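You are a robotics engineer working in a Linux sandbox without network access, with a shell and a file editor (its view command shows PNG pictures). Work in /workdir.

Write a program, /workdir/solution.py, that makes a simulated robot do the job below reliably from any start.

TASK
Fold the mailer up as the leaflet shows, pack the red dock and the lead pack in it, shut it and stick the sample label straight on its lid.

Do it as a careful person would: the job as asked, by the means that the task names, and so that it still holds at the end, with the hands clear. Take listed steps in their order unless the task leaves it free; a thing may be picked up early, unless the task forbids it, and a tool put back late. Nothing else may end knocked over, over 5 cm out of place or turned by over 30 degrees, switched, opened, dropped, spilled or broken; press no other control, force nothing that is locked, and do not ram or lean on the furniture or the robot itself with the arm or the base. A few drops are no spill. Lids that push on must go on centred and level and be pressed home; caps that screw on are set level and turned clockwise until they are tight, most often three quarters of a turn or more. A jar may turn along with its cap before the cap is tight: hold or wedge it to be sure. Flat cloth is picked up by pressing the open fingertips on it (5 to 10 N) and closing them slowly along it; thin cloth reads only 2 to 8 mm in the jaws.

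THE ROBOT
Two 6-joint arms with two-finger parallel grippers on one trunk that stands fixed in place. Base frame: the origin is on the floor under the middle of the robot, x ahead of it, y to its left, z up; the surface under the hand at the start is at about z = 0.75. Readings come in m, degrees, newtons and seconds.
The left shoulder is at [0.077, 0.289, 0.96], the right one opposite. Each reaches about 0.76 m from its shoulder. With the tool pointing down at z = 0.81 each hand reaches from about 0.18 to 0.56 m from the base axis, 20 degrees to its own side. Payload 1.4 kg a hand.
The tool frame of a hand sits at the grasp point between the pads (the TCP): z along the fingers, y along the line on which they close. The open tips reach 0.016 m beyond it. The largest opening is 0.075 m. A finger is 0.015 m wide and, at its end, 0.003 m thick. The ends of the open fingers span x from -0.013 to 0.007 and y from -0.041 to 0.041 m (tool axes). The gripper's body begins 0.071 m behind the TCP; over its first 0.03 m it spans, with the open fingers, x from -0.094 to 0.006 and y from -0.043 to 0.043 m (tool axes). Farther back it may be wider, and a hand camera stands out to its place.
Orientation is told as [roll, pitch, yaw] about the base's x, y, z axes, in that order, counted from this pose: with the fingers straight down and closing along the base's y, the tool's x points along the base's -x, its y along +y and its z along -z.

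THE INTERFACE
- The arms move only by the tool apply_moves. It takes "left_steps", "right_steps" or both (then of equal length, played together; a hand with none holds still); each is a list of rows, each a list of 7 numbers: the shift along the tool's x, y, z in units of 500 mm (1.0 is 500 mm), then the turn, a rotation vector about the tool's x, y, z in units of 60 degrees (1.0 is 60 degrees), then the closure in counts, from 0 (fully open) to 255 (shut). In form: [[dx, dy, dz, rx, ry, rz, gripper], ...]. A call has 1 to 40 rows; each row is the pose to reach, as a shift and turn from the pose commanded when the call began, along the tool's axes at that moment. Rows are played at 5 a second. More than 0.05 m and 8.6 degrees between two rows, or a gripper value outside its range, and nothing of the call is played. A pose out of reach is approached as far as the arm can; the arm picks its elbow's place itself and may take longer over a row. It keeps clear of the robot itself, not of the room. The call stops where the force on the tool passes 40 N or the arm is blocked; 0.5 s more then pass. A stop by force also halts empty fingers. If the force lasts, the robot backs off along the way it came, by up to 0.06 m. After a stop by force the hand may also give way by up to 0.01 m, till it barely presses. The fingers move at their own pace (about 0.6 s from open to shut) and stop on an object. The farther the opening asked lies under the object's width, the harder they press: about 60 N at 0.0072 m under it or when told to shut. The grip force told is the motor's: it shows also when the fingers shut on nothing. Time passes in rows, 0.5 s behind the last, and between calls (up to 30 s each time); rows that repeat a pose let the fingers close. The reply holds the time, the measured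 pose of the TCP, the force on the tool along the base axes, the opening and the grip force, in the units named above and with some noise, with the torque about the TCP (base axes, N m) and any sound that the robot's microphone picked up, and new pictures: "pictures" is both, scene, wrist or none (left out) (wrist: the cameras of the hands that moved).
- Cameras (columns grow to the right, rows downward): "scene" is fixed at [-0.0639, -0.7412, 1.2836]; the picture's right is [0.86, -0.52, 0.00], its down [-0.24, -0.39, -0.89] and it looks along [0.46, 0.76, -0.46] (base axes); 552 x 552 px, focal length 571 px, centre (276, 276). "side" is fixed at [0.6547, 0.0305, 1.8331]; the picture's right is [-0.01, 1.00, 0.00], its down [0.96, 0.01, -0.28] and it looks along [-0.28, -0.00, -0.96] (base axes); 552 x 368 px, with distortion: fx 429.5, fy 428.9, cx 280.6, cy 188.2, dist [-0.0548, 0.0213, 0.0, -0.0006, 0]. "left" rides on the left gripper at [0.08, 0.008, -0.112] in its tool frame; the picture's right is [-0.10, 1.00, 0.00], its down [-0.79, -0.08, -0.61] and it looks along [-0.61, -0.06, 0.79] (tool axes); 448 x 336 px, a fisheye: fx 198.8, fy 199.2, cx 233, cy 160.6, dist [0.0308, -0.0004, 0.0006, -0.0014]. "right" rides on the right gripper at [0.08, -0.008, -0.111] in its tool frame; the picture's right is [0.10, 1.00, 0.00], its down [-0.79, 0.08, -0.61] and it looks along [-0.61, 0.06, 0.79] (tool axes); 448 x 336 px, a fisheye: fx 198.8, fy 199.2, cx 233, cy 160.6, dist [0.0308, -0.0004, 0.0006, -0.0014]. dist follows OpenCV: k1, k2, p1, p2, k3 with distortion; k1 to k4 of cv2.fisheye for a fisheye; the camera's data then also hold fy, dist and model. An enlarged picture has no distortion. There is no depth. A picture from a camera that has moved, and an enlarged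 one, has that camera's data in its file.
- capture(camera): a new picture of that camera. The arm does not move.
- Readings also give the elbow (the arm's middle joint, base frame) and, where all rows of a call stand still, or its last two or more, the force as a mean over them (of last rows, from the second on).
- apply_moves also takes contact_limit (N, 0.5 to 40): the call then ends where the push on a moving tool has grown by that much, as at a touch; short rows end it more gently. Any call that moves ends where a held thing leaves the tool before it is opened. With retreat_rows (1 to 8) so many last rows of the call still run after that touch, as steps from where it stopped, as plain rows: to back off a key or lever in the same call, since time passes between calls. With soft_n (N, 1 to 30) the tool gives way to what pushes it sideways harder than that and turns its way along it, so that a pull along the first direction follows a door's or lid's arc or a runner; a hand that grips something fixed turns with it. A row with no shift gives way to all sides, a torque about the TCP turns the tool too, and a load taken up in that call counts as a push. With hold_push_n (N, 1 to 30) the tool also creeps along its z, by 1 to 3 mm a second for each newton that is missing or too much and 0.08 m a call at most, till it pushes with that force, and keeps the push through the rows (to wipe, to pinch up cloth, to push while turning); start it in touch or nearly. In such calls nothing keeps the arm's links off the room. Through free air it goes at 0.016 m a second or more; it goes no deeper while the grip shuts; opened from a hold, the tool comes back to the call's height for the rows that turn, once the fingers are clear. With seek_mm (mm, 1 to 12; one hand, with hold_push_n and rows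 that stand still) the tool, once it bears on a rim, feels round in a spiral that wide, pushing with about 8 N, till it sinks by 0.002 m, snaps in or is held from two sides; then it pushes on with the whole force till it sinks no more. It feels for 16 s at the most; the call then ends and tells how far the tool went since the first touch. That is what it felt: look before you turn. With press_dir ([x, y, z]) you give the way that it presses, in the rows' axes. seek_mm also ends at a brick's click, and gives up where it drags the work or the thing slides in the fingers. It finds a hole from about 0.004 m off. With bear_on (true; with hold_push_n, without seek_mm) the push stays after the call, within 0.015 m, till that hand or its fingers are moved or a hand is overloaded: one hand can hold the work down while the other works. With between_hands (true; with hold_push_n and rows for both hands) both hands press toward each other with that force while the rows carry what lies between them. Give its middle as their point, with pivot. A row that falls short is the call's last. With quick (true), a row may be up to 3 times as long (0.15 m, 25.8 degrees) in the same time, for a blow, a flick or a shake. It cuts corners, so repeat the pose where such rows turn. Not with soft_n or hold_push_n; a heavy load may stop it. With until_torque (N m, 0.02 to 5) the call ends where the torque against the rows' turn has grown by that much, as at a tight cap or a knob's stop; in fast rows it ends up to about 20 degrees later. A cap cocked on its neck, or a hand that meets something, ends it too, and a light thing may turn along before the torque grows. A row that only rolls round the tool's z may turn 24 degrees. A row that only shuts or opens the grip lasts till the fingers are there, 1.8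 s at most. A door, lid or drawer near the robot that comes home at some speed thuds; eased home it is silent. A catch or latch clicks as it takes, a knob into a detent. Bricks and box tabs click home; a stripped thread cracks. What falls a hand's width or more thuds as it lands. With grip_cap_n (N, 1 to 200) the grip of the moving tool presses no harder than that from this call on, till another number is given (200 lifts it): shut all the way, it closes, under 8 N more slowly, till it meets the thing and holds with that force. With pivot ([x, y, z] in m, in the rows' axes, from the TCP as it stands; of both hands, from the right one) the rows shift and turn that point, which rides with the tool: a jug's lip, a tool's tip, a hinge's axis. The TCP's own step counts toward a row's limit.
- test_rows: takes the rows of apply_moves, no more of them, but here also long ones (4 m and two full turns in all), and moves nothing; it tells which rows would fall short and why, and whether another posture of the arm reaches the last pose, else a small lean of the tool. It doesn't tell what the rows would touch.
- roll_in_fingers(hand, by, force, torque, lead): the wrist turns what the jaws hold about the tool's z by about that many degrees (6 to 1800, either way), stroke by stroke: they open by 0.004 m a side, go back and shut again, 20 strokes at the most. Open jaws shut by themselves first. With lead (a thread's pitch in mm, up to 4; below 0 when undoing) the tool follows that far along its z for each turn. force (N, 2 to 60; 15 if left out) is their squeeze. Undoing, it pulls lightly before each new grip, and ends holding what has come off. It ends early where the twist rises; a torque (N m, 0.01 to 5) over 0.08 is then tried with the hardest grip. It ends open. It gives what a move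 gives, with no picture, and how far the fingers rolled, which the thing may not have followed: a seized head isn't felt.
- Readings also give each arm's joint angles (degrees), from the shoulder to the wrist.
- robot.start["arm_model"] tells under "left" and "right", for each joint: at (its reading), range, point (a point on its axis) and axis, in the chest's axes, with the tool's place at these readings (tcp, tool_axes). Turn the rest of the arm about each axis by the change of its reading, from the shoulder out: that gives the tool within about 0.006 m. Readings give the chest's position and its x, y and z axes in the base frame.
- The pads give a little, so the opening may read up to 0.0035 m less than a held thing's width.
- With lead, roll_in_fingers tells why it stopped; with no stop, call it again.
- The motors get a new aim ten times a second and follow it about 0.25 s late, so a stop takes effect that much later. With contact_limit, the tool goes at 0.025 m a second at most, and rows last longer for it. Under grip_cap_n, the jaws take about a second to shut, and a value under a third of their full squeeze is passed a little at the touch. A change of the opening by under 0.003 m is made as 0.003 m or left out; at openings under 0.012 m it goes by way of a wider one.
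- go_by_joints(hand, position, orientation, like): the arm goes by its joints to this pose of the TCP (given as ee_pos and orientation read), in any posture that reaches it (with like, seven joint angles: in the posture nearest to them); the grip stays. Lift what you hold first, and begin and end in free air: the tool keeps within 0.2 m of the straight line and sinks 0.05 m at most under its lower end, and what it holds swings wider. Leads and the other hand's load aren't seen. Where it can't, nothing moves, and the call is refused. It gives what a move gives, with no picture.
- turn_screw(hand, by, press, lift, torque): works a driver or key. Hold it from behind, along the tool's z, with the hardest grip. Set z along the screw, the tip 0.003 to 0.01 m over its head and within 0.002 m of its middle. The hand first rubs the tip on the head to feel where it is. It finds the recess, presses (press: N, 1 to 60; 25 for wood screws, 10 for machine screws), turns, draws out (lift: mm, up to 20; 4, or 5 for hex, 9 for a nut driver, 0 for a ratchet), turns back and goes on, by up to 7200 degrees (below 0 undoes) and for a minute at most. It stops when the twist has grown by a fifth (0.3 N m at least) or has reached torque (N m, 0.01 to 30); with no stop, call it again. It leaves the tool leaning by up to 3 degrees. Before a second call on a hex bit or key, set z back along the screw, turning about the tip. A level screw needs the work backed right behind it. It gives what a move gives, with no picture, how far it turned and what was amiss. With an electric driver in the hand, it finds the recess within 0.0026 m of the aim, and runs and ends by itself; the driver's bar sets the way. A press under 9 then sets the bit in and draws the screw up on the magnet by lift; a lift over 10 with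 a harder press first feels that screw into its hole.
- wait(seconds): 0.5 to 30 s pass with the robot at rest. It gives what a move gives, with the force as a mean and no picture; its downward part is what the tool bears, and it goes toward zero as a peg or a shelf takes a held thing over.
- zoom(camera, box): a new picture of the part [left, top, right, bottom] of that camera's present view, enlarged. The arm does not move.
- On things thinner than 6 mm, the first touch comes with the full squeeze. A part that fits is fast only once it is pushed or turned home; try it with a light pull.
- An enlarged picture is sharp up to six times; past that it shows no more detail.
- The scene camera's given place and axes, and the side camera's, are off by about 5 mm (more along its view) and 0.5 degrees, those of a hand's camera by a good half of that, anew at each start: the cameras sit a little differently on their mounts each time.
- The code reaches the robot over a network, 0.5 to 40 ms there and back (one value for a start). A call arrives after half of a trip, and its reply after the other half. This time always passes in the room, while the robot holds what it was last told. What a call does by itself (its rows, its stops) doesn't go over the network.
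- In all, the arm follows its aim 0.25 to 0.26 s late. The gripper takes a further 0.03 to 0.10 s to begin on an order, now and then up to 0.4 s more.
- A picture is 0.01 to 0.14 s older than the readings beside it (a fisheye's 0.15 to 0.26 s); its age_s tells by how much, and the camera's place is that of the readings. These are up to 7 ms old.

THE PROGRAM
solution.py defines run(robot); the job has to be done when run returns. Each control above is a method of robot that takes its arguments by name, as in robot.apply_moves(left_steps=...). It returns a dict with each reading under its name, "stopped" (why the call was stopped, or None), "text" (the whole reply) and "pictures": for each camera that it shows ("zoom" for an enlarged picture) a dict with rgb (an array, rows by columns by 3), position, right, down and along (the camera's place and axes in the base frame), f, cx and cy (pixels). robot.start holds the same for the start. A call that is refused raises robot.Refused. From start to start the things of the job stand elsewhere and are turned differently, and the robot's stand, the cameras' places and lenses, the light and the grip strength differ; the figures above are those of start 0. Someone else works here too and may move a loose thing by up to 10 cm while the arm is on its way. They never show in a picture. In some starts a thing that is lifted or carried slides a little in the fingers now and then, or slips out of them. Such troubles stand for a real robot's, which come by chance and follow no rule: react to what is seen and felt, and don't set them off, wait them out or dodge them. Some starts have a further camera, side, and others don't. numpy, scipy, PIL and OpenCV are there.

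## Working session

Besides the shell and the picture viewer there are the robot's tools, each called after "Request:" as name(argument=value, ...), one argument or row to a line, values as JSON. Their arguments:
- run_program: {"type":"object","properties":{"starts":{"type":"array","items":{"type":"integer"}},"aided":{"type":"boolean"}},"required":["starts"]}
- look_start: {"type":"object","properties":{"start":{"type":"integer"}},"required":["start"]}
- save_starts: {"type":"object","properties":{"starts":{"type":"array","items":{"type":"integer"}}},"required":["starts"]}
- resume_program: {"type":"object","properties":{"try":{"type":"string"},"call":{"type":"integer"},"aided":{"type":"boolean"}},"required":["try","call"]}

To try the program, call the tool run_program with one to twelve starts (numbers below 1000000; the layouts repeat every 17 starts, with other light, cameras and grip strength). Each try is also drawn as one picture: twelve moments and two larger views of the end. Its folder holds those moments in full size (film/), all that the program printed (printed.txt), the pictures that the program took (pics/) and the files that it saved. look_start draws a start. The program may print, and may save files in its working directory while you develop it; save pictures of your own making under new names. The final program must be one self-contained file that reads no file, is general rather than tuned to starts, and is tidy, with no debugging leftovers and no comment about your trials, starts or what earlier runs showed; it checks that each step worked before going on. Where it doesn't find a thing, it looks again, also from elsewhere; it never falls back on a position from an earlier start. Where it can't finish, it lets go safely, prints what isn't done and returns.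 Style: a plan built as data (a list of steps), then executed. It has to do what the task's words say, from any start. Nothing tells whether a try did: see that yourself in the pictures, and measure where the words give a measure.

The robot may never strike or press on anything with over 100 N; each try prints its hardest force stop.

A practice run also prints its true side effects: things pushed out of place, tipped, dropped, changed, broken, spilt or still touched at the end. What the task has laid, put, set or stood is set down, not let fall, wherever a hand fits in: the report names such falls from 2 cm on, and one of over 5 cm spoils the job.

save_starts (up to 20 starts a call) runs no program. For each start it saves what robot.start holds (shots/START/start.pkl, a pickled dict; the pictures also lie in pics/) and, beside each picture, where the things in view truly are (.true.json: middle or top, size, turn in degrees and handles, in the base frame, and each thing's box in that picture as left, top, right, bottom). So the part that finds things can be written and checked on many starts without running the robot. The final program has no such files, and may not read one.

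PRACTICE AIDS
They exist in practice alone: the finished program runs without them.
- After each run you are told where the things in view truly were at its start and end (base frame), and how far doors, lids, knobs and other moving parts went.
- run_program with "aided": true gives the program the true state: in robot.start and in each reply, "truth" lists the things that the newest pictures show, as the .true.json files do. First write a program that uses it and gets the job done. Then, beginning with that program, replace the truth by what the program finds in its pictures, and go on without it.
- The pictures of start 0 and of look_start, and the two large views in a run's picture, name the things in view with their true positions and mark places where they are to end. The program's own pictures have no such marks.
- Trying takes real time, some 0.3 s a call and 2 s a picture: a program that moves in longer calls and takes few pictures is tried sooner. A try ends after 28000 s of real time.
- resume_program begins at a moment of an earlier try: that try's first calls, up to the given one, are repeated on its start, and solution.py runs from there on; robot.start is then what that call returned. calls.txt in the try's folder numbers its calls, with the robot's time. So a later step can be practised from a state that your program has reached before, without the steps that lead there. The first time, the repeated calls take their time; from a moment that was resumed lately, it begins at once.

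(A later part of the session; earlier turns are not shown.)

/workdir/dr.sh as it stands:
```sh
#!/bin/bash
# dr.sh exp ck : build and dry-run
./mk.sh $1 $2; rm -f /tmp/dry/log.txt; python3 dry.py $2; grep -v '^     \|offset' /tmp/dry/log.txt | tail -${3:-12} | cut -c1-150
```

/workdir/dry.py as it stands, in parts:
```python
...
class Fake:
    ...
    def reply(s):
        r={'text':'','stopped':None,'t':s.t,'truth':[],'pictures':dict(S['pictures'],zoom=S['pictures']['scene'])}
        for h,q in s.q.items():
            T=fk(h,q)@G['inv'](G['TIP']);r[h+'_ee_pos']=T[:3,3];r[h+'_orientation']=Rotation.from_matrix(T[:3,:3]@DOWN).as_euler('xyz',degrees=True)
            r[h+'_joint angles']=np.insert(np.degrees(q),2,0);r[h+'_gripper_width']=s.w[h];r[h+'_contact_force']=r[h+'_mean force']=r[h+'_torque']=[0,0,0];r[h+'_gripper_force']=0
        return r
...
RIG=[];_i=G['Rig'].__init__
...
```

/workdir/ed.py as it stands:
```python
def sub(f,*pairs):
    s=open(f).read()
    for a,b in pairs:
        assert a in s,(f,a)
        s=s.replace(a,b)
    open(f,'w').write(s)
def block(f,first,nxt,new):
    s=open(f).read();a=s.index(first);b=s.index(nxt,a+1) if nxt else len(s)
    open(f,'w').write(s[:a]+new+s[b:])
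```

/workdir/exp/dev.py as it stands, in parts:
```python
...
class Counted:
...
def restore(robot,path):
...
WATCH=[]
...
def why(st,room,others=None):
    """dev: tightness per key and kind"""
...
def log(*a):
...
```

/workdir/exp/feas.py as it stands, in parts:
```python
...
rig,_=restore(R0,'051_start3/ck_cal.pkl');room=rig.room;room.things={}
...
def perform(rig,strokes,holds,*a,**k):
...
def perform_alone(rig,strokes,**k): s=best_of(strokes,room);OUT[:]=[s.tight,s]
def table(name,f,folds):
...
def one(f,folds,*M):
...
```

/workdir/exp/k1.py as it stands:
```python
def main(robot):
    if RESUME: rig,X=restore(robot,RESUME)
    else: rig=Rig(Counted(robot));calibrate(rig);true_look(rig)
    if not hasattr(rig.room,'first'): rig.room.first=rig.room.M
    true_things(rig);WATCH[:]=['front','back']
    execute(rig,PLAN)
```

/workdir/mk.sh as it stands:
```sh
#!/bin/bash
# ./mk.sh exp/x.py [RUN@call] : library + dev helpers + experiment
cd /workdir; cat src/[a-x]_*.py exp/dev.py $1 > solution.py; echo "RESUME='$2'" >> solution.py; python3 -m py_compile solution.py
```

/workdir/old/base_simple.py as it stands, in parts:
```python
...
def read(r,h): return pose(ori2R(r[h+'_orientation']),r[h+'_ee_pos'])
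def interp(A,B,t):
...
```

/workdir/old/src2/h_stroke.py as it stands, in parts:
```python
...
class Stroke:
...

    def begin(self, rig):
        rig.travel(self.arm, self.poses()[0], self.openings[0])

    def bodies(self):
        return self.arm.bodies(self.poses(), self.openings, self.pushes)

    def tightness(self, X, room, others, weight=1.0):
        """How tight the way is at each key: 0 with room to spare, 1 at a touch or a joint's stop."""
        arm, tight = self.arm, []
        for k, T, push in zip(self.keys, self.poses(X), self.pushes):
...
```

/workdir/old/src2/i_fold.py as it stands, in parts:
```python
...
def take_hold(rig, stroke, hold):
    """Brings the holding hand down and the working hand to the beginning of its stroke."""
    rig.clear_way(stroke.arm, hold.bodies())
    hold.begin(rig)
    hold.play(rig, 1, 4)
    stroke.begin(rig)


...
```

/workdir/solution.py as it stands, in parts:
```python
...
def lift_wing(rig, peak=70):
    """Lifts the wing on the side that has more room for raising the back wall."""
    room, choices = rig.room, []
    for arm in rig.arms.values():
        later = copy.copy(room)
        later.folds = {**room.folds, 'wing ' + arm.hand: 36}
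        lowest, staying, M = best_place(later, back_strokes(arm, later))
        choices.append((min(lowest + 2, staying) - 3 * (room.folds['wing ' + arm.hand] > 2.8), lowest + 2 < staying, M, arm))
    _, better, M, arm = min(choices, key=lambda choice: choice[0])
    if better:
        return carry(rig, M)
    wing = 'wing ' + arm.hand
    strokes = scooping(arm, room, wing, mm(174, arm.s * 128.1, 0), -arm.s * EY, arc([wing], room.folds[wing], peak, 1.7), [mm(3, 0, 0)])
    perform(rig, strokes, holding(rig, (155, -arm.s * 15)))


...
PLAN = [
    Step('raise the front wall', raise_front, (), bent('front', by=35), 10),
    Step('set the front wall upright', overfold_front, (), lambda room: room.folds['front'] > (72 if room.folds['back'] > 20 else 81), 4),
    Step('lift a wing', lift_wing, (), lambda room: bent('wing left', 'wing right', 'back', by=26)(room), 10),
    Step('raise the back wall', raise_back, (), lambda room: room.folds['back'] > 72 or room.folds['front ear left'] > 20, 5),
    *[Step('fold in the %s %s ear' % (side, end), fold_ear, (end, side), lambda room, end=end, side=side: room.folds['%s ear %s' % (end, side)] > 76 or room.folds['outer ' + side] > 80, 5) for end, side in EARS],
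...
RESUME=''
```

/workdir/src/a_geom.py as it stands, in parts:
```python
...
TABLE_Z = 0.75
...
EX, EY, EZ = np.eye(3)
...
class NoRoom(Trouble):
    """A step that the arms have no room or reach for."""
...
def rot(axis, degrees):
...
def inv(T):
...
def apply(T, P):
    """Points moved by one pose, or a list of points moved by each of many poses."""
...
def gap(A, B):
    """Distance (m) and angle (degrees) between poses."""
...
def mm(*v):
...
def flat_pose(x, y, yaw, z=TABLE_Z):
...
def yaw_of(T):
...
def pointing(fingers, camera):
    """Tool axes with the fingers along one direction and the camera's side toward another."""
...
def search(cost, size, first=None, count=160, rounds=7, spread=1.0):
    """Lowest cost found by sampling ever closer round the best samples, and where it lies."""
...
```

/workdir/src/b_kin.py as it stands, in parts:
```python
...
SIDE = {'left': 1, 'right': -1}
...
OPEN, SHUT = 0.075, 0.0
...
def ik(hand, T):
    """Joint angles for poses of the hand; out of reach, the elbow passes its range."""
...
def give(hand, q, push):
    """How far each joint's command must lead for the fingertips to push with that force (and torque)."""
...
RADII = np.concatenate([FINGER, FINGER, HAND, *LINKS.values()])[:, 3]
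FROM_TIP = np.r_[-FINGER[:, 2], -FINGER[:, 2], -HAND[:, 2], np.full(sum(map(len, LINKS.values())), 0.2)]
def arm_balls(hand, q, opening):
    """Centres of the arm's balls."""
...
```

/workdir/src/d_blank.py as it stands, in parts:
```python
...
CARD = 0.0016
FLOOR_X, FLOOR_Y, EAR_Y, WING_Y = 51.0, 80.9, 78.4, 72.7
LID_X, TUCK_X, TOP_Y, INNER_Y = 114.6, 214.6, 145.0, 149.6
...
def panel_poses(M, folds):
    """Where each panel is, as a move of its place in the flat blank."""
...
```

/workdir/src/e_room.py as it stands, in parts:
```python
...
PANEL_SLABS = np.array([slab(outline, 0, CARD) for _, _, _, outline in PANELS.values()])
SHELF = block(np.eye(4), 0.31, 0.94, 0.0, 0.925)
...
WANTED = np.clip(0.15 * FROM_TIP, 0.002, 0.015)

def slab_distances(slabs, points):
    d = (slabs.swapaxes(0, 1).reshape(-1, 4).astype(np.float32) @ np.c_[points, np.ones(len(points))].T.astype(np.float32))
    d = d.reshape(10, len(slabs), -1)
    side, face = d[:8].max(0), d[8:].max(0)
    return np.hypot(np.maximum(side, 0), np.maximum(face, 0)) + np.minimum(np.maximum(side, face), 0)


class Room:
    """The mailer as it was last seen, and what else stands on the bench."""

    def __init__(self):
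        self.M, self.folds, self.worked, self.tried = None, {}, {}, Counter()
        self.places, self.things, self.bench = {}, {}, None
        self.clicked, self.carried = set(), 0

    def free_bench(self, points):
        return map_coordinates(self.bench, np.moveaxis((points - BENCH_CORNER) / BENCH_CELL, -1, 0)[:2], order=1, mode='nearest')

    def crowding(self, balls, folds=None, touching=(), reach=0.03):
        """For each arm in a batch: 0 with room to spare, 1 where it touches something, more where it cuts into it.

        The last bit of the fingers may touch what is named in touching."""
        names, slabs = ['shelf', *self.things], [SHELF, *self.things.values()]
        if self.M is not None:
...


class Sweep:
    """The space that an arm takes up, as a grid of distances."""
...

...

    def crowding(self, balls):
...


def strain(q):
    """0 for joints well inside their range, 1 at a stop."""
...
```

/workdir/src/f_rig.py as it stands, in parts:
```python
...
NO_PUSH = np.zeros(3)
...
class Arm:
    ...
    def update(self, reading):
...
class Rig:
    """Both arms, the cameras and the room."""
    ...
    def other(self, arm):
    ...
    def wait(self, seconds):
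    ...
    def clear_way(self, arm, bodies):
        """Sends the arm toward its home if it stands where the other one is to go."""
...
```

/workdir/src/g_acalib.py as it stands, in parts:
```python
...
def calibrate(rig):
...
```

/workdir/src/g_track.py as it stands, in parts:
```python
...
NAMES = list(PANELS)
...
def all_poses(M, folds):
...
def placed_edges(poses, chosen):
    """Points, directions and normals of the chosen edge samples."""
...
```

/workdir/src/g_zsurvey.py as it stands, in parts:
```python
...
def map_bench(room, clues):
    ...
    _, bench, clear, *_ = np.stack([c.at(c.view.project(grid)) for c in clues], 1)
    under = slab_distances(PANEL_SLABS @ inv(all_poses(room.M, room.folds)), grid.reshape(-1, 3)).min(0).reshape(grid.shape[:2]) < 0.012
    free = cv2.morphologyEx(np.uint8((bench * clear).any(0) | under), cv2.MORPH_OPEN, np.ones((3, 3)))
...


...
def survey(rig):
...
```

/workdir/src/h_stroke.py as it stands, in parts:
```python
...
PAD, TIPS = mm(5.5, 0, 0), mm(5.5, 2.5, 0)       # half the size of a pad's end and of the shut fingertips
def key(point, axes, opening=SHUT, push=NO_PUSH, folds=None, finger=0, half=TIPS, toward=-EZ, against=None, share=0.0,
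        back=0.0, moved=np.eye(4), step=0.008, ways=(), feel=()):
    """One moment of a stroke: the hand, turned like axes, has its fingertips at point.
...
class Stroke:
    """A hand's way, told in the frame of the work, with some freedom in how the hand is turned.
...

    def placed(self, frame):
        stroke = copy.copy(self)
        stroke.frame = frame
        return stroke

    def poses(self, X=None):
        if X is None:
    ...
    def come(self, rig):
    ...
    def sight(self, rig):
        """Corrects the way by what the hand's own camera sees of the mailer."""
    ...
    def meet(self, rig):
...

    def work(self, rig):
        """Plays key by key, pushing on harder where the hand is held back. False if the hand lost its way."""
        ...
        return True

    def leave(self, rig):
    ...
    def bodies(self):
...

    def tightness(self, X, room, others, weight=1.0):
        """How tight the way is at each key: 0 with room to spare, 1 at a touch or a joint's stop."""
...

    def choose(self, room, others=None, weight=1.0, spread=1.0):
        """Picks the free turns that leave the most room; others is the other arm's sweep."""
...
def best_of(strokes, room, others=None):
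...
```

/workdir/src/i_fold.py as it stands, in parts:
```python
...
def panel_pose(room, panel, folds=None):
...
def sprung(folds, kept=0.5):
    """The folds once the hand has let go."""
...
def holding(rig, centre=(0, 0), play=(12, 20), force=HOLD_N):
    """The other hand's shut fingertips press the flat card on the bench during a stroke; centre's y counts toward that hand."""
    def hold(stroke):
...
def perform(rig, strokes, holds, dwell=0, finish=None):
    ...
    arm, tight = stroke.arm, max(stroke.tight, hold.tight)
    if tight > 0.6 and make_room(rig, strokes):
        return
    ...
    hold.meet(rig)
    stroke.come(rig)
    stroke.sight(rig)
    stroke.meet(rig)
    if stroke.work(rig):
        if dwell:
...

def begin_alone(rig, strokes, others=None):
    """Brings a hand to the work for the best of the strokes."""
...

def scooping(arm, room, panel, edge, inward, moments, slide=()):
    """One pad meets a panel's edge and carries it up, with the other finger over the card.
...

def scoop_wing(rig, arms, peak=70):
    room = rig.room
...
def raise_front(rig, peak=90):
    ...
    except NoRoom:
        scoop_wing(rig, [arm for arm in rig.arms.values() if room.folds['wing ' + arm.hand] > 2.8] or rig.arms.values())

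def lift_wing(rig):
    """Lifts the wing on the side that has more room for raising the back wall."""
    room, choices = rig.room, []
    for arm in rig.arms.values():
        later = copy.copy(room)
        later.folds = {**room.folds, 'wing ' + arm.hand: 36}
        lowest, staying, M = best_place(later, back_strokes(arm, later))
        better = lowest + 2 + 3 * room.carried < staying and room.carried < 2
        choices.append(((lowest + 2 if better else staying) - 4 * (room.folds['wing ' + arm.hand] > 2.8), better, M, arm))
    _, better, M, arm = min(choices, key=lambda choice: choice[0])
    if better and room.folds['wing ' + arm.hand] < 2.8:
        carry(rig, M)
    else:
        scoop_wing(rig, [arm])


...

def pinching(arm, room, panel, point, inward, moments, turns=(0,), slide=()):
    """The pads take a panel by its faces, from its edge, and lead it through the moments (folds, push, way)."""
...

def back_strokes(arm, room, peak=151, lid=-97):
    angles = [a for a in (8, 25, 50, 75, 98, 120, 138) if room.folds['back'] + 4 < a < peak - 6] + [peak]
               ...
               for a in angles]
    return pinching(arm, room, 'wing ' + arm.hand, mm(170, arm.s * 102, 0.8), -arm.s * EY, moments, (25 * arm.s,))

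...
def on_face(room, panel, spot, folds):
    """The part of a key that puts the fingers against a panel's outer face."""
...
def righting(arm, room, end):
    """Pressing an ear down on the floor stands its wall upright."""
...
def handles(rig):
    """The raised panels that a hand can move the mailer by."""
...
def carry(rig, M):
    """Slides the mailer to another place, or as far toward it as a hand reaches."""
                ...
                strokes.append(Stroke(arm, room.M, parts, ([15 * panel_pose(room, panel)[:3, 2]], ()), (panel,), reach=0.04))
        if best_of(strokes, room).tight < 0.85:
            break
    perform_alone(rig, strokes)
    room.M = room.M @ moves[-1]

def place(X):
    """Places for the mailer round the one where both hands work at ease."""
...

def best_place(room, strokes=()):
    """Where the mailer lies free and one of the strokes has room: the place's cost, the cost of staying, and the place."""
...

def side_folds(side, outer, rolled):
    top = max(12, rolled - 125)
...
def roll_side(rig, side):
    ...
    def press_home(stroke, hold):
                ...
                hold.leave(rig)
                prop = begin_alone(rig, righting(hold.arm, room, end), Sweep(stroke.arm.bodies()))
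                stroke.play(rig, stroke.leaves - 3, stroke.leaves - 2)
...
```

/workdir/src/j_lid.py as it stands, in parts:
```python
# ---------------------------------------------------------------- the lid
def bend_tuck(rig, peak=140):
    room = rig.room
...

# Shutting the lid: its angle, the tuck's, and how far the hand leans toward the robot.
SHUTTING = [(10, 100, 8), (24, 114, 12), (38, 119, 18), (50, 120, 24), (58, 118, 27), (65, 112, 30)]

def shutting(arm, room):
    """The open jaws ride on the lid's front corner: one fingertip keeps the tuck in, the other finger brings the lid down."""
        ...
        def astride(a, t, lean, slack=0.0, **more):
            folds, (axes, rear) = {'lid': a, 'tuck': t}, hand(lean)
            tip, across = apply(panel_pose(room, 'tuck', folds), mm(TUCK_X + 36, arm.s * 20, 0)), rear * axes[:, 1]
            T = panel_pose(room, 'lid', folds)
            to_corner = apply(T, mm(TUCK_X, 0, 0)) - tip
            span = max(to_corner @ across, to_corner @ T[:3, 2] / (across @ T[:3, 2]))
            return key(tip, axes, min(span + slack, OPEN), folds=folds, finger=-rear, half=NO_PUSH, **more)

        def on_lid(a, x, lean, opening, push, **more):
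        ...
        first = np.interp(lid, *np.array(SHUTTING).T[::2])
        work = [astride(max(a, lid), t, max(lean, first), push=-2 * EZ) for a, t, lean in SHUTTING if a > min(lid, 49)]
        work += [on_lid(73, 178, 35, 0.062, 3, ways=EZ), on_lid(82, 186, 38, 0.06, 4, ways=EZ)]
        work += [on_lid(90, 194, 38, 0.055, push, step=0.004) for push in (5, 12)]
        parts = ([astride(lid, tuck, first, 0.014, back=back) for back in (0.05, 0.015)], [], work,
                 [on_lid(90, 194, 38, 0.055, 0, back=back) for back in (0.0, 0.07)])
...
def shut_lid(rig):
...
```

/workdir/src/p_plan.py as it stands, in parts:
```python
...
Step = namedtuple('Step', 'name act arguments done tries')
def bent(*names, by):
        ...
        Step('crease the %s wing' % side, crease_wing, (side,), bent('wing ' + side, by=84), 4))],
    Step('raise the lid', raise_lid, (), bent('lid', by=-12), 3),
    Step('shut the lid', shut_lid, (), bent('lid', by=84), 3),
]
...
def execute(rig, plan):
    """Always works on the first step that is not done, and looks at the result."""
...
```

```bash
cd /workdir && python3 - <<'E'
from ed import *
block('src/i_fold.py','def pinching','def back_strokes','''def pinching(arm, room, panel, point, inward, moments, turn, ending=None, first=None, opening=0.024):
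    """The pads take a panel by its faces, from its edge, and lead it through the moments (folds, push, way).

    They meet it as if it had the first folds, and lead it on through the folds of the ending before they let go."""
    if ending is None:
        rest = sprung(moments[-1][0], 0.58)
        ending = [{name: (a + rest[name]) / 2 for name, a in moments[-1][0].items()}, rest]
    strokes, after, fingers = [], {panel: room.folds[panel], **ending[-1]}, rot(EZ, turn) @ inward
    for s in (1, -1):
        def at(folds, **more):
            return key(point, pointing(fingers, s * np.cross(EZ, fingers)), half=NO_PUSH, toward=inward, moved=panel_pose(room, panel, folds), **more)
        parts = ([at(first, opening=opening, back=back) for back in (0.06, 0.0)],
                 [at(first, folds=first, feel=feel) for feel in ((), (), (), np.eye(3))],
                 [at(folds, folds=folds, push=push * way, ways=way) for folds, push, way in moments],
                 [at(folds, folds=folds) for folds in ending] + [at(after, folds=after, opening=0.024, back=back, step=0.01) for back in (0.0, 0.0, 0.06)])
        strokes.append(Stroke(arm, room.M, parts, ([12 * EZ], ()), (panel,), (), 0.06))
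    return strokes


'''.replace("def at(folds, **more)","def at(state, **more)").replace("panel_pose(room, panel, folds), **more","panel_pose(room, panel, state), **more"))
sub('src/i_fold.py',("moments, (25 * arm.s,))","moments, 25 * arm.s)"))
block('src/j_lid.py','def bend_tuck','# Shutting the lid','''def bend_tuck(rig, peak=138):
    """The tuck's own spring keeps the box down. Afterwards the lid is left steep enough for shutting."""
    room = rig.room
    moments = [({'tuck': a, 'lid': min(room.folds['lid'], -0.35 * a)}, np.interp(a, [0, 25, 140], [0, 1.2, 2.4]), -EZ)
               for a in np.linspace(room.folds['tuck'], peak, 7)[1:]]
    ending = [{'tuck': 122, 'lid': -33}, {'tuck': 104, 'lid': -17}, {'tuck': 80, 'lid': -34}]
    perform_alone(rig, [stroke for arm in rig.arms.values() for stroke in
                        pinching(arm, room, 'tuck', mm(247, arm.s * 46, 0.8), -arm.s * EY, moments, TURN[0] * arm.s, ending)], dwell=12)


TURN=[-15,-15,18,20,-15]
def bend_wing(rig, side, peak=86):
    room, s, wing = rig.room, SIDE[side], 'wing ' + side
    first = max(room.folds[wing], TURN[2])
    moments = [({wing: a}, 0, panel_pose(room, 'lid')[:3, 2]) for a in np.linspace(first, peak, 4)[1:]]
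    strokes = pinching(rig.arms[side], room, wing, mm(170, s * 106, 0.8), -s * EY, moments, TURN[1] * s, None, {wing: first}, 0.056)
    perform(rig, strokes, holding(rig, (0, 20), (10, 15), 16), dwell=3)


def crease_wing(rig, side, peak=165):
    """One fingertip pushes the wing over while the other finger passes behind the lid and backs it."""
    room, s, arm, wing, strokes = rig.room, SIDE[side], rig.arms[side], 'wing ' + side, []
    rest, lid = room.folds[wing], panel_pose(room, 'lid')
    corner = apply(lid, mm(170, s * (WING_Y + 1), 0))
    for camera in (EX, -EX):
        axes = lid[:3, :3] @ rot(s * EX, TURN[3]) @ pointing(rot(EZ, TURN[4] * s) @ (-s * EY), camera)
        finger = np.sign(axes[:, 1] @ lid[:3, 2])

        def at(angle, r, slack, push=0.0, fold=None, **more):
            face = on_face(room, wing, mm(170, s * (WING_Y + r), 0), {wing: angle})
            span = finger * axes[:, 1] @ (face['point'] - corner)
            return key(axes=axes, opening=span + slack / 1000, push=-s * push * EY, folds={wing: fold or angle}, finger=finger, half=PAD, **face, **more)
        work = [at(a, r, slack, push, ways=EY) for a, r, slack, push in
                [(58, 42, 24, 1), (78, 41, 20, 1.8), (98, 40, 14, 2.4), (118, 38, 4, 2.6), (142, 37, 0, 2), (peak, 36, 0, 0.5)] if a > rest + 5]
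        parts = ([at(min(rest - 12, 68), 42, 30, fold=rest, back=back) for back in (0.06, 0.015)], [], work,
                 [at(125, 37, 4), at(75, 38, 16, fold=92), at(72, 38, 16, fold=92, back=0.04, step=0.014)])
        strokes.append(Stroke(arm, room.M, parts, ([12 * axes[:, 1]], ()), (wing, 'lid'), reach=0.07))
    perform(rig, strokes, holding(rig, (15, 10), (8, 15)), dwell=4)


''')
sub('src/j_lid.py',("SHUTTING = [(10, 100, 8), (24, 114, 12), (38, 119, 18), (50, 120, 24), (58, 118, 27), (65, 112, 30)]",
"SHUTTING = [(-45, 104, 20), (-25, 110, 16), (-8, 113, 12), (8, 114, 10), (24, 116, 12), (38, 119, 18), (50, 120, 23), (58, 118, 26), (65, 112, 28)]"),
("""            tip, across = apply(panel_pose(room, 'tuck', folds), mm(TUCK_X + 36, arm.s * 20, 0)), rear * axes[:, 1]
""","""            face, across = on_face(room, 'tuck', mm(TUCK_X + 38, arm.s * 20, 0), folds), rear * axes[:, 1]
"""),("mm(TUCK_X, 0, 0)) - tip","mm(TUCK_X, 0, 0)) - face['point']"),
("span = max(to_corner @ across, to_corner @ T[:3, 2] / (across @ T[:3, 2]))","span = to_corner @ across if a < lean else to_corner @ T[:3, 2] / (across @ T[:3, 2])"),
("return key(tip, axes, min(span + slack, OPEN), folds=folds, finger=-rear, half=NO_PUSH, **more)","return key(axes=axes, opening=min(span + slack, OPEN), finger=-rear, half=PAD, **{'folds': folds, **face, **more})"),
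("""        work = [astride(max(a, lid), t, max(lean, first), push=-2 * EZ) for a, t, lean in SHUTTING if a > min(lid, 49)]
""","""        work = [astride(a, t, lean, push=-2 * EZ) for a, t, lean in [(lid + 3, 108, first)] + SHUTTING if a > lid + 2]
"""),
("[astride(lid, tuck, first, 0.014, back=back) for back in (0.05, 0.015)]","[astride(lid, tuck - 12, first, 0.014, back=back, folds={}) for back in (0.04, 0.008)]"),
("on_lid(73, 178, 35,","on_lid(73, 178, 32,"),(", 38, 0.0",", 33, 0.0"))
sub('src/p_plan.py',("    Step('raise the lid', raise_lid, (), bent('lid', by=-12), 3),\n",""))
E
cat > /tmp/f1.py <<'E'
exec(open('/workdir/exp/feas.py').read())
BOX={n:90. for n in NAMES[1:] if n.split()[0] in('front','back','outer','top','inner')}
B1=dict(BOX,lid=-52,**{'wing left':36})
B2=dict(B1,tuck=80,lid=-35)
B3=dict(B2,**{'wing left':92,'wing right':92})
J=[('tuck',lambda:bend_tuck(rig),B1),('bend wing',lambda:bend_wing(rig,'right'),B2),('crease',lambda:crease_wing(rig,'left'),B2),('shut',lambda:shut_lid(rig),B3)]
for k in sys.argv[1]:
    n,f,B=J[int(k)];table(n,f,B);one(f,B,.375,0,0)
E
(python3 /tmp/f1.py 01 > /tmp/o1 2>&1 &  python3 /tmp/f1.py 23 > /tmp/o2 2>&1; wait); cat /tmp/o1 /tmp/o2
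```

```text
tuck
  0.35 2.0 2.5 2.1 | 1.2 1.6 1.9 | 2.1 2.5 2.0 |
  0.385 1.5 1.9 1.8 | 0.8 1.0 1.9 | 2.1 2.1 1.8 |
  0.42 1.0 1.3 1.5 | 0.8 1.0 2.0 | 1.9 1.9 1.5 |
why right [-1.5]
  key 0 room 0.0  strain 1.0 [  1.  61.  87. -66.   2.  60.] other 0.0
  key 1 room 0.0  strain 0.5 [  8.  60.  86. -58.   8.  53.] other 0.0
  key 2 room 0.0  strain 0.5 [  8.  60.  86. -58.   8.  53.] other 0.0
  key 3 room 0.0  strain 0.5 [  8.  60.  86. -58.   8.  53.] other 0.0
  key 4 room 0.0  strain 0.5 [  8.  60.  86. -58.   8.  53.] other 0.0
  key 5 room 0.0  strain 0.5 [  8.  60.  86. -58.   8.  53.] other 0.0
  key 6 room 0.0  strain 0.5 [  8.  54.  94. -60.   9.  31.] other 0.0
  key 7 room 0.0  strain 0.4 [  9.  48. 104. -64.   9.   8.] other 0.0
  key 10 room 0.0  strain 0.5 [ 11.  46. 124. -82.  10. -62.] other 0.0
  key 11 room 0.9 ball53@[  84. -148.  100.] strain 0.9 [ 11.  52. 125. -87.  11. -86.] other 0.0
  key 12 room 0.3  strain 1.0 [ 12.  46. 132. -88.  11. -89.] other 0.0
  key 13 room 0.0  strain 1.2 [ 13.  41. 139. -90.  12. -87.] other 0.0
  key 17 room 0.0  strain 1.0 [  2.  39. 129. -87.   2. -37.] other 0.0
bend wing
  0.35 0.0 0.0 0.0 | 0.0 0.0 0.0 | 0.0 0.0 1.5 |
  0.385 0.0 0.0 0.0 | 0.0 0.0 0.0 | 0.0 0.0 2.2 |
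  0.42 0.0 0.0 0.0 | 0.0 0.0 0.0 | 0.0 0.1 3.7 |
why right [0.]
crease
  0.35 0.9 0.0 0.0 | 0.0 0.0 0.0 | 0.0 0.0 0.0 |
  0.385 1.3 0.0 0.0 | 0.0 0.0 0.0 | 0.0 0.0 0.0 |
  0.42 1.8 0.0 0.0 | 0.0 0.0 0.0 | 0.0 0.0 0.0 |
why left [-0.8]
shut
  0.35 0.1 0.1 0.1 | 0.5 0.5 0.5 | 0.1 0.1 0.1 |
  0.385 0.0 0.0 0.0 | 0.0 0.0 0.0 | 0.0 0.0 0.0 |
  0.42 0.0 0.0 0.0 | 0.0 0.0 0.0 | 0.0 0.0 0.0 |
why right [ 0.3 -0. ]
```

```bash
cd /workdir && python3 - <<'E'
from ed import *
sub('src/j_lid.py',("-0.35 * a)","-0.52 * a)"),("[{'tuck': 122, 'lid': -33}, {'tuck': 104, 'lid': -17}, {'tuck': 80, 'lid': -34}]","[{'tuck': 116, 'lid': -52}, {'tuck': 98, 'lid': -34}, {'tuck': 82, 'lid': -17}, {'tuck': 80, 'lid': -34}]"))
E
cat > /tmp/f2.py <<'E'
exec(open('/tmp/f1.py').read().split('for k in sys')[0])
for t in map(int,sys.argv[1:]):
    TURN[0]=t;print('turn',t)
    for x in(.36,.39,.42):
        r=[]
        for yaw in(-24,-16,-8,0,8):
            for y in(.05,0,-.05):
                room.M=flat_pose(x,y,yaw);room.folds={**dict.fromkeys(NAMES[1:],0.0),**B1}
                A=rig.arms;rig.arms={'right':rig.right};bend_tuck(rig);rig.arms=A;r.append('%.1f'%OUT[0])
            r.append('|')
        print(' ',x,*r)
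    one(J[0][1],B1,.39,0,-12)
E
(python3 /tmp/f2.py 0 > /tmp/o1 2>&1 &  python3 /tmp/f2.py -30 > /tmp/o2 2>&1; wait); cat /tmp/o1 /tmp/o2
```

```text
turn 0
  0.36 1.1 1.4 1.7 | 0.7 1.0 1.3 | 0.4 0.7 1.4 | 0.7 1.0 3.9 | 1.0 5.5 6.1 |
  0.39 0.7 1.0 1.2 | 0.4 0.6 0.8 | 0.4 0.6 1.1 | 0.8 1.0 5.4 | 1.0 6.1 6.7 |
  0.42 0.4 0.6 0.7 | 0.2 0.3 0.6 | 0.5 0.7 1.1 | 0.8 1.0 6.0 | 1.1 6.8 7.4 |
why right [1.5]
  key 0 room 0.0  strain 0.5 [ -1.  70.  37.  81.   9. -46.] other 0.0
  key 11 room 0.1  strain 0.5 [ 15.  43. 138. -82.  42. -74.] other 0.0
turn -30
  0.36 0.0 0.8 1.4 | 0.4 0.9 1.3 | 0.4 0.7 2.1 | 0.6 2.6 3.9 | 4.0 5.5 6.1 |
  0.39 0.0 0.6 1.1 | 0.2 0.6 0.8 | 0.4 0.6 2.5 | 0.8 3.8 5.4 | 4.5 6.1 6.7 |
  0.42 0.0 0.3 0.7 | 0.1 0.3 0.6 | 0.5 0.7 3.3 | 2.9 4.3 6.0 | 5.4 6.8 7.4 |
why right [-1.4]
  key 0 room 0.0  strain 0.5 [ -1.  70.  37.  82.   9. -46.] other 0.0
  key 11 room 0.1  strain 0.5 [ 15.  43. 138. -82.  42. -74.] other 0.0
```

```bash
cd /workdir && python3 - <<'E'
from ed import *
block('src/e_room.py','    def crowding(self, balls, folds=None','class Sweep','''    def crowding(self, balls, folds=None, touching=(), reach=0.03, moves=None):
        """For each arm in a batch: 0 with room to spare, 1 where it touches something, more where it cuts into it.

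        The last bit of the fingers may touch what is named in touching. moves shifts the mailer, for each arm anew."""
        names, slabs, near = ['bench', 'shelf', *self.things], [], balls[:, :-4]
        d = [near[None, ..., 2] - TABLE_Z - CARD, slab_distances(np.array([SHELF, *self.things.values()]), near)]
        if self.M is not None:
            for k, (name, T) in enumerate(panel_poses(self.M, {**self.folds, **(folds or {})}).items()):
                if T[2, 2] < 0.999 or abs(T[2, 3] - TABLE_Z) > 0.002:
                    names.append(name)
                    slabs.append(PANEL_SLABS[k] @ inv(T))
        if slabs:
            d.append(slab_distances(np.array(slabs), near if moves is None else apply(inv(moves), near)))
        d = np.concatenate(d) - RADII[:-4]
        for k, name in enumerate(names):
            if name in touching:
                d[k][:, FROM_TIP[:-4] < (0.015 if name == 'bench' else reach)] = 1
        return np.maximum(1 - d.min(0) / WANTED[:-4], 0).max(1)


''')
block('src/e_room.py','def slab_distances','class Room','''def slab_distances(slabs, points):
    d = np.float32(slabs.swapaxes(0, 1).reshape(-1, 4)) @ np.float32(np.insert(points.reshape(-1, 3), 3, 1, 1).T)
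    d = d.reshape(10, len(slabs), *points.shape[:-1])
    side, face = d[:8].max(0), d[8:].max(0)
    return np.hypot(np.maximum(side, 0), np.maximum(face, 0)) + np.minimum(np.maximum(side, face), 0)


''')
sub('src/g_zsurvey.py',("grid.reshape(-1, 3)).min(0).reshape(grid.shape[:2])","grid).min(0)"))
block('src/h_stroke.py','    def tightness(self','    def choose','''    def tightness(self, X, room, others=None, weight=1.0, moves=None):
        """How tight the way is at each key: 0 with room to spare, 1 at a touch or a joint's stop."""
        arm, tight = self.arm, []
        for n, (k, T, push) in enumerate(zip(self.keys, self.poses(X), self.pushes)):
            q = ik(arm.hand, T if moves is None else moves @ T)
            balls, led = arm_balls(arm.hand, q, k['opening']), q - arm.offset + give(arm.hand, q, push)
            touching = self.touching if self.meets <= n < len(self.keys) - 1 else ()
            parts = [room.crowding(balls, k['folds'], touching, self.reach, moves), strain(q - arm.offset), strain(led)]
            if k['against'] is None:
                parts.append(1 - T[:, :3, 2] @ (self.frame @ k['moved'])[:3, :3] @ k['toward'] / 0.15)
            if others is not None:
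                parts.append(weight * others.crowding(balls))
                if push.any():
                    parts.append(weight * others.crowding(arm_balls(arm.hand, led, k['opening'])))
            tight.append(np.max(parts, 0))
        return np.array(tight)

''')
block('src/i_fold.py','def best_place','def side_folds','''def best_place(room, strokes, tight):
    """Where the mailer lies free and one of the strokes has room: that place, its cost, and the cost of staying so tight."""
    rim = placed_edges(all_poses(np.eye(4), room.folds), slice(None, None, 3))[0]
    here = np.array([(room.M[0, 3] - 0.375) / 0.04, room.M[1, 3] / 0.05, yaw_of(room.M) / 8])
    fixtures = np.array([SHELF, *(slab for name, slab in room.things.items() if name not in room.packed)])

    def from_things(X):
        return slab_distances(fixtures, apply(place(X), rim[None])).min((0, 2))
    least = min(from_things(here[None])[0], 0.01)

    def lying(X):
        on_way = np.minimum(*(from_things(here + t * (X - here)) for t in (0.3, 0.65))) + 0.018 - least
        apart = np.min([from_things(X), on_way, room.free_bench(apply(place(X), rim[None, rim[:, 2] < 0.03])).min(1)], 0)
        return (np.maximum(0.018 - apart, 0) / 0.005) ** 2 + (X ** 2).sum(1)
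    first, found = search(lying, 3, here / 2, count=20, rounds=4, spread=1.5)[1], []
    for stroke in strokes:
        def cost(X):
            return lying(X[:, :3]) + 20 * stroke.tightness(X[:, 3:], room, moves=place(X) @ inv(room.M)).max(0) ** 2 + 10 * X[:, 3:] ** 2 @ stroke.price
        found.append(search(cost, 3 + stroke.size, np.r_[first, np.zeros(stroke.size)], count=24, rounds=6))
    lowest, x = min(found, key=lambda result: result[0])
    log('   place', round(lowest, 1), round(lying(here[None])[0], 1), round(tight, 2), place(x)[:2, 3], round(8 * x[2]))  # DEV
    return place(x), lowest, lying(here[None])[0] + 20 * tight ** 2


def make_room(rig, strokes, tight):
    """Moves the mailer to where the strokes are less tight. False if it lies well enough, or as well as it can."""
    if tight < 0.6 or rig.room.carried >= 2 or not handles(rig):
        return False
    M, lowest, staying = best_place(rig.room, strokes, tight)
    if better := lowest < staying - 1.5 and max(np.divide(gap(M, rig.room.M), (0.012, 4))) > 1:
        carry(rig, M)
    return better


''')
sub('src/i_fold.py',("if tight > 0.6 and make_room(rig, strokes):","if make_room(rig, strokes, tight):"),
("        lowest, staying, M = best_place(later, back_strokes(arm, later))\n","        strokes = back_strokes(arm, later)\n        M, lowest, staying = best_place(later, strokes, best_of(strokes, later).tight)\n"),
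("""    room, choices = rig.room, []
    for arm in rig.arms.values():
        later""","""    room, choices = rig.room, []
    for arm in kinked_wings(rig):
        later"""),
("choices.append(((lowest + 2 if better else staying) - 4 * (room.folds['wing ' + arm.hand] > 2.8), better, M, arm))","choices.append((lowest + 2 if better else staying, better, M, arm))"),
("if better and room.folds['wing ' + arm.hand] < 2.8:","if better:"),
("scoop_wing(rig, [arm for arm in rig.arms.values() if room.folds['wing ' + arm.hand] > 2.8] or rig.arms.values())","scoop_wing(rig, kinked_wings(rig))"),
("def scoop_wing(",'''def kinked_wings(rig):
    """The arms on whose side the wing has a kink, else both."""
    return [arm for arm in rig.arms.values() if rig.room.folds['wing ' + arm.hand] > 2.8] or list(rig.arms.values())


def scoop_wing('''),
("""        if best_of(strokes, room).tight < 0.85:
            break
    perform_alone(rig, strokes)
""","""        if (stroke := best_of(strokes, room)).tight < 0.85:
            break
    play_alone(rig, stroke)
"""),
("prop = begin_alone(rig, righting(hold.arm, room, end), Sweep(stroke.arm.bodies()))","prop = best_of(righting(hold.arm, room, end), room, Sweep(stroke.arm.bodies()))\n                prop.begin(rig)"),
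("""    stroke.come(rig)
    stroke.sight(rig)
    stroke.meet(rig)
    if stroke.work""","""    stroke.begin(rig)
    if stroke.work"""),
("    room, choices = rig.room, []\n","    room, choices = rig.room, []\n    if room.wing_arm and not room.carried:\n        return scoop_wing(rig, [rig.arms[room.wing_arm]])\n"),
("    else:\n        scoop_wing(rig, [arm])","    else:\n        room.wing_arm = arm.hand\n        scoop_wing(rig, [arm])"))
block('src/i_fold.py','def begin_alone','def scooping','''def play_alone(rig, stroke, dwell=0):
    log('   plan', stroke.arm.hand, round(stroke.tight, 2), stroke.x.round(1))  # DEV
    rig.clear_way(rig.other(stroke.arm), stroke.bodies())
    stroke.begin(rig)
    rig.room.worked = {name: a for name, a in stroke.keys[-1]['folds'].items() if name != 'floor'}
    stroke.work(rig)
    if dwell:
        rig.wait(dwell)
    stroke.leave(rig)
    rig.room.folds.update(rig.room.worked)


def perform_alone(rig, strokes, dwell=0):
    stroke = best_of(strokes, rig.room)
    if not make_room(rig, strokes, stroke.tight):
        play_alone(rig, stroke, dwell)
        rig.room.carried = 0


''')
sub('src/h_stroke.py',('''    def work(self, rig):''','''    def begin(self, rig):
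        if self.tight > 0.9:
            why(self, rig.room)  # DEV
            raise NoRoom('there is no room for the %s hand' % self.arm.hand)
        self.come(rig)
        self.sight(rig)
        self.meet(rig)

    def work(self, rig):'''),('''    def placed(self, frame):
        stroke = copy.copy(self)
        stroke.frame = frame
        return stroke

''',''))
sub('src/e_room.py',("self.clicked, self.carried = set(), 0","self.clicked, self.packed, self.carried, self.wing_arm = set(), {}, 0, None"))
sub('src/j_lid.py',("TURN=[-15,-15,18,20,-15]\n",""),("TURN[0]","-15"),("TURN[1]","-15"),("TURN[2]","18"),("TURN[3]","20"),("TURN[4]","-15"))
open('exp/k1.py','w').write('''def main(robot):
    if RESUME: rig,X=restore(robot,RESUME)
    else: rig=Rig(Counted(robot));calibrate(rig);survey(rig)
    if rig.room.bench is None: rig.room.bench=np.ones((9,9))
    WATCH[:]=['front','back']
    execute(rig,PLAN)
''')
E
time ./dr.sh exp/k1.py 061_start3@30 70
```

```text
dry ok, t=379 
## raise the front wall
   plan left 0 0.0 [-0.2 -0.3 -0.6 -0.1  0.1] 0.0 [ 1.3  1.3  0.1  0.4 -0.5]
    feel [0.4]
    feel [-0.8 -1.1]
== @58 t38 q0.00/0 front=45 M 377 47 -4
## set the front wall upright
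   plan left 0 0.01 [-0.3 -0.5 -0.6  0.6  0.2  0.8 -0.2] 0.0 [ 1.1  1.5  0.2 -0.1 -0.6]
== @71 t57 q0.00/0 front=85 M 377 47 -4
## lift a wing
   place 1.5 1.1 0.0 [0.355 0.004] -3
   place 2.2 1.1 0.06 [0.395 0.045] 6
   plan left 0 0.1 [ 0.7  0.2  0.1 -0.1 -0.6] 0.2 [ 0.6 -0.1 -0.  -0.1 -0.7]
    feel [0.7]
    feel [0.7 1.4]
== @84 t73 q0.00/0 front=85 WL=5 M 377 47 -4
## lift a wing
   plan left 0 0.02 [ 0.8  0.2 -0.1 -0.3  0.1] 0.0 [ 0.8  0.  -0.1 -0.  -0.5]
    feel [0.7]
    feel [0.7 1.4]
== @98 t91 q0.00/0 front=85 WL=35 M 377 47 -4
## raise the back wall
   plan left 0 0.11 [-1.3] 0.1 [-0.2  0.2  0.6  0.4  1.1]
    feel [0.3 1.5 0.7]
== @115 t118 q0.00/0 back=88 front=85 lid=-56 WL=35 M 377 47 -4
## fold in the left back ear
   plan left 0 0.16 [-0.7 -0.7  0.5  0.1 -0.6  0.3] 0.38 [ 0.4  0.1 -0.1  0.   0. ]
== @130 t136 q0.00/0 back=88 BEL=88 front=85 lid=-56 WL=35 M 377 47 -4
## fold in the right back ear
   plan right 0 0.01 [ 0.4 -0.  -0.   0.  -0.   0. ] 0.0 [-0.6  0.3  0.2  0.1  0.1]
== @145 t154 q0.00/0 back=88 BEL=88 BER=88 front=85 lid=-56 WL=35 M 377 47 -4
## fold in the left front ear
   plan left 0 0.03 [-1.3  0.2  0.9  0.3 -0.6 -0.5] 0.0 [0. 0. 0. 0. 0.]
== @160 t173 q0.00/0 back=88 BEL=88 BER=88 front=85 FEL=88 lid=-56 WL=35 M 377 47 -4
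## fold in the right front ear
   plan right 0 0.09 [ 1.   0.5 -1.5 -0.1 -0.9  1.4] 0.0 [0. 0. 0. 0. 0.]
== @175 t191 q0.00/0 back=88 BEL=88 BER=88 front=85 FEL=88 FER=88 lid=-56 WL=35 M 377 47 -4
## kink the left flap
   plan left 0 0.0 [0. 0. 0. 0. 0.] 0.0 [0. 0. 0. 0. 0.]
    feel [0.5]
    feel [0.1 0.8]
== @188 t209 q0.00/0 back=88 BEL=88 BER=88 front=85 FEL=88 FER=88 IL=18 lid=-56 WL=35 M 377 47 -4
## roll in the left wall
   plan left 1 0.48 [0. 0. 0.] 0.24 [ 0.4  0.4 -0.2  0.3  0.7]
    again front -99/-99/-99 -99/-99
    again back -99/-99/-99 -99/-99
== @219 t256 q0.00/0 back=88 BEL=88 BER=88 front=85 FEL=88 FER=88 IL=72 lid=-56 OL=50 TL=30 WL=35 M 377 47 -4
## roll in the left wall
   plan left 0 0.42 [0. 0. 0.] 0.19 [ 0.4  0.5 -0.3  0.2  0.6]
    again front -99/-99/-99 -99/-99
    again back -99/-99/-99 -99/-99
== @246 t298 q0.00/0 back=88 BEL=88 BER=88 front=85 FEL=88 FER=88 IL=72 lid=-56 OL=50 TL=30 WL=35 M 377 47 -4
## roll in the left wall
   plan left 0 0.38 [0. 0. 0.] 0.22 [ 0.5  0.5 -0.2 -0.2  0.6]
    again front -99/-99/-99 -99/-99
    again back -99/-99/-99 -99/-99
== @273 t339 q0.00/0 back=88 BEL=88 BER=88 front=85 FEL=88 FER=88 IL=72 lid=-56 OL=50 TL=30 WL=35 M 377 47 -4
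## roll in the left wall
   plan left 0 0.32 [0. 0. 0.] 0.17 [ 0.4  0.6 -0.3 -0.3  0.5]
    again front -99/-99/-99 -99/-99
    again back -99/-99/-99 -99/-99
== @300 t379 q0.00/0 back=88 BEL=88 BER=88 front=85 FEL=88 FER=88 IL=72 lid=-56 OL=50 TL=30 WL=35 M 377 47 -4
Traceback (most recent call last):
  File "solution.py", line 2152, in run
    try: main(robot)
  File "solution.py", line 2166, in main
    execute(rig,PLAN)
  File "solution.py", line 2028, in execute
    raise Trouble('could not ' + step.name)
sol.Trouble: could not roll in the left wall

real	0m32.876s
user	0m29.365s
sys	0m0.427s
```

```bash
cd /workdir && python3 - <<'E'
from ed import *
sub('dry.py',("r={'text':'',","r={'text':'heard: click' if RIG and any(len(a.push)>3 and a.push[2]<-20 and a.push[3:].any() for a in RIG[0].arms.values()) else '',"))
E
time ./dr.sh exp/k1.py 061_start8@30 400 | grep -v 'feel\|^   plan\|click' | cut -c1-130 | awk '/^##/{s=$0;next} /^==/{print s,$2,$3,$(NF-2),$(NF-1),$NF;next} {print}'
```

```text
dry ok, t=439 
why left [-1.4 -0.7  0.3 -0.4  2.5]
  key 0 room 1.4 ball18@[-143.   92.  120.] strain 1.8 [ 56.  15. 137.  14.  78. 128.] other 0.0
  key 1 room 1.6 ball10@[-137.   70.   70.] strain 1.9 [ 58.  24. 136.   5.  78. 130.] other 0.0
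  key 2 room 1.6 ball10@[-137.   70.   62.] strain 1.9 [ 58.  26. 136.   4.  78. 130.] other 0.0
  key 3 room 1.0 ball40@[-99.   7. 157.] strain 2.0 [ 57.  26. 135.   5.  78. 129.] other 0.0
  key 4 room 1.0 ball40@[-99.   7. 164.] strain 2.0 [ 57.  25. 135.   6.  78. 129.] other 0.0
  key 5 room 1.0 ball40@[-98.   7. 172.] strain 2.0 [ 57.  24. 134.   8.  78. 129.] other 0.0
  key 6 room 0.8 ball40@[-96.   7. 179.] strain 2.0 [ 56.  22. 133.  10.  78. 128.] other 0.0
  key 7 room 0.4  strain 1.9 [ 55.  22. 133.  11.  76. 127.] other 0.0
  key 8 room 1.9 ball10@[-140.   70.   63.] strain 1.9 [ 58.  25. 137.   2.  77. 130.] other 0.0
  key 9 room 1.7 ball10@[-142.   81.   95.] strain 1.8 [ 56.  17. 138.  10.  76. 128.] other 0.0
why right [ 0.6  0.2  0.7 -0.3 -0.7]
## raise the front wall @43 t18 266 -115 -20
why left [-1.4 -0.2  0.  -0.4  2.5]
  key 0 room 1.4 ball18@[-143.   92.  120.] strain 1.8 [ 56.  15. 137.  14.  78. 128.] other 0.0
  key 1 room 1.6 ball10@[-137.   70.   70.] strain 1.9 [ 58.  24. 136.   5.  78. 130.] other 0.0
  key 2 room 1.6 ball10@[-137.   70.   62.] strain 1.9 [ 58.  26. 137.   3.  78. 130.] other 0.0
  key 3 room 1.0 ball40@[-99.   7. 158.] strain 2.0 [ 57.  26. 135.   4.  78. 129.] other 0.0
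  key 4 room 1.0 ball40@[-99.   7. 164.] strain 2.0 [ 57.  25. 135.   6.  78. 129.] other 0.0
  key 5 room 0.9 ball40@[-98.   7. 172.] strain 2.0 [ 57.  24. 134.   8.  78. 129.] other 0.0
  key 6 room 0.8 ball40@[-96.   7. 179.] strain 2.0 [ 56.  22. 133.  10.  78. 128.] other 0.0
  key 7 room 0.4 ball40@[-93.   8. 187.] strain 2.0 [ 56.  21. 132.  12.  77. 128.] other 0.0
  key 8 room 1.9 ball10@[-141.   69.   64.] strain 2.0 [ 58.  25. 137.   3.  78. 130.] other 0.0
  key 9 room 1.8 ball10@[-143.   80.   96.] strain 1.8 [ 57.  17. 138.  11.  77. 128.] other 0.0
why right [ 0.7  0.2  0.5 -0.3 -0.3]
## raise the front wall @57 t36 266 -115 -20
   place 0.0 102.9 2.01 [0.375 0.004] -1
## raise the front wall @65 t52 375 4 -1
## raise the front wall @78 t70 375 4 -1
## raise the front wall @93 t89 375 4 -1
## set the front wall upright @106 t107 375 4 -1
## raise the back wall @123 t135 375 4 -1
## fold in the left back ear @138 t154 375 4 -1
## fold in the right back ear @153 t173 375 4 -1
## fold in the left front ear @168 t192 375 4 -1
## fold in the right front ear @183 t210 375 4 -1
## kink the left flap @196 t228 375 4 -1
## roll in the left wall @219 t257 375 4 -1
## kink the right flap @232 t274 375 4 -1
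## roll in the right wall @255 t303 375 4 -1
   place 7.8 0.0 1.29 [ 0.377 -0.09 ] 12
## bend the tuck @263 t319 377 -90 12
## bend the tuck @278 t344 WR=35 M 377
## bend the left wing @290 t363 tuck=80 WL=50 WR=35
## crease the left wing @304 t380 tuck=80 WL=92 WR=35
   place 0.5 5.4 1.06 [0.378 0.004] 4
## crease the right wing @312 t396 tuck=80 WL=92 WR=35
## crease the right wing @326 t414 tuck=80 WL=92 WR=92
## shut the lid @346 t439 WL=92 WR=92 M
real	0m46.304s
user	0m41.256s
sys	0m0.983s
```

```bash
cd /workdir && ./mk.sh exp/k1.py
```

```text
(no output)
```

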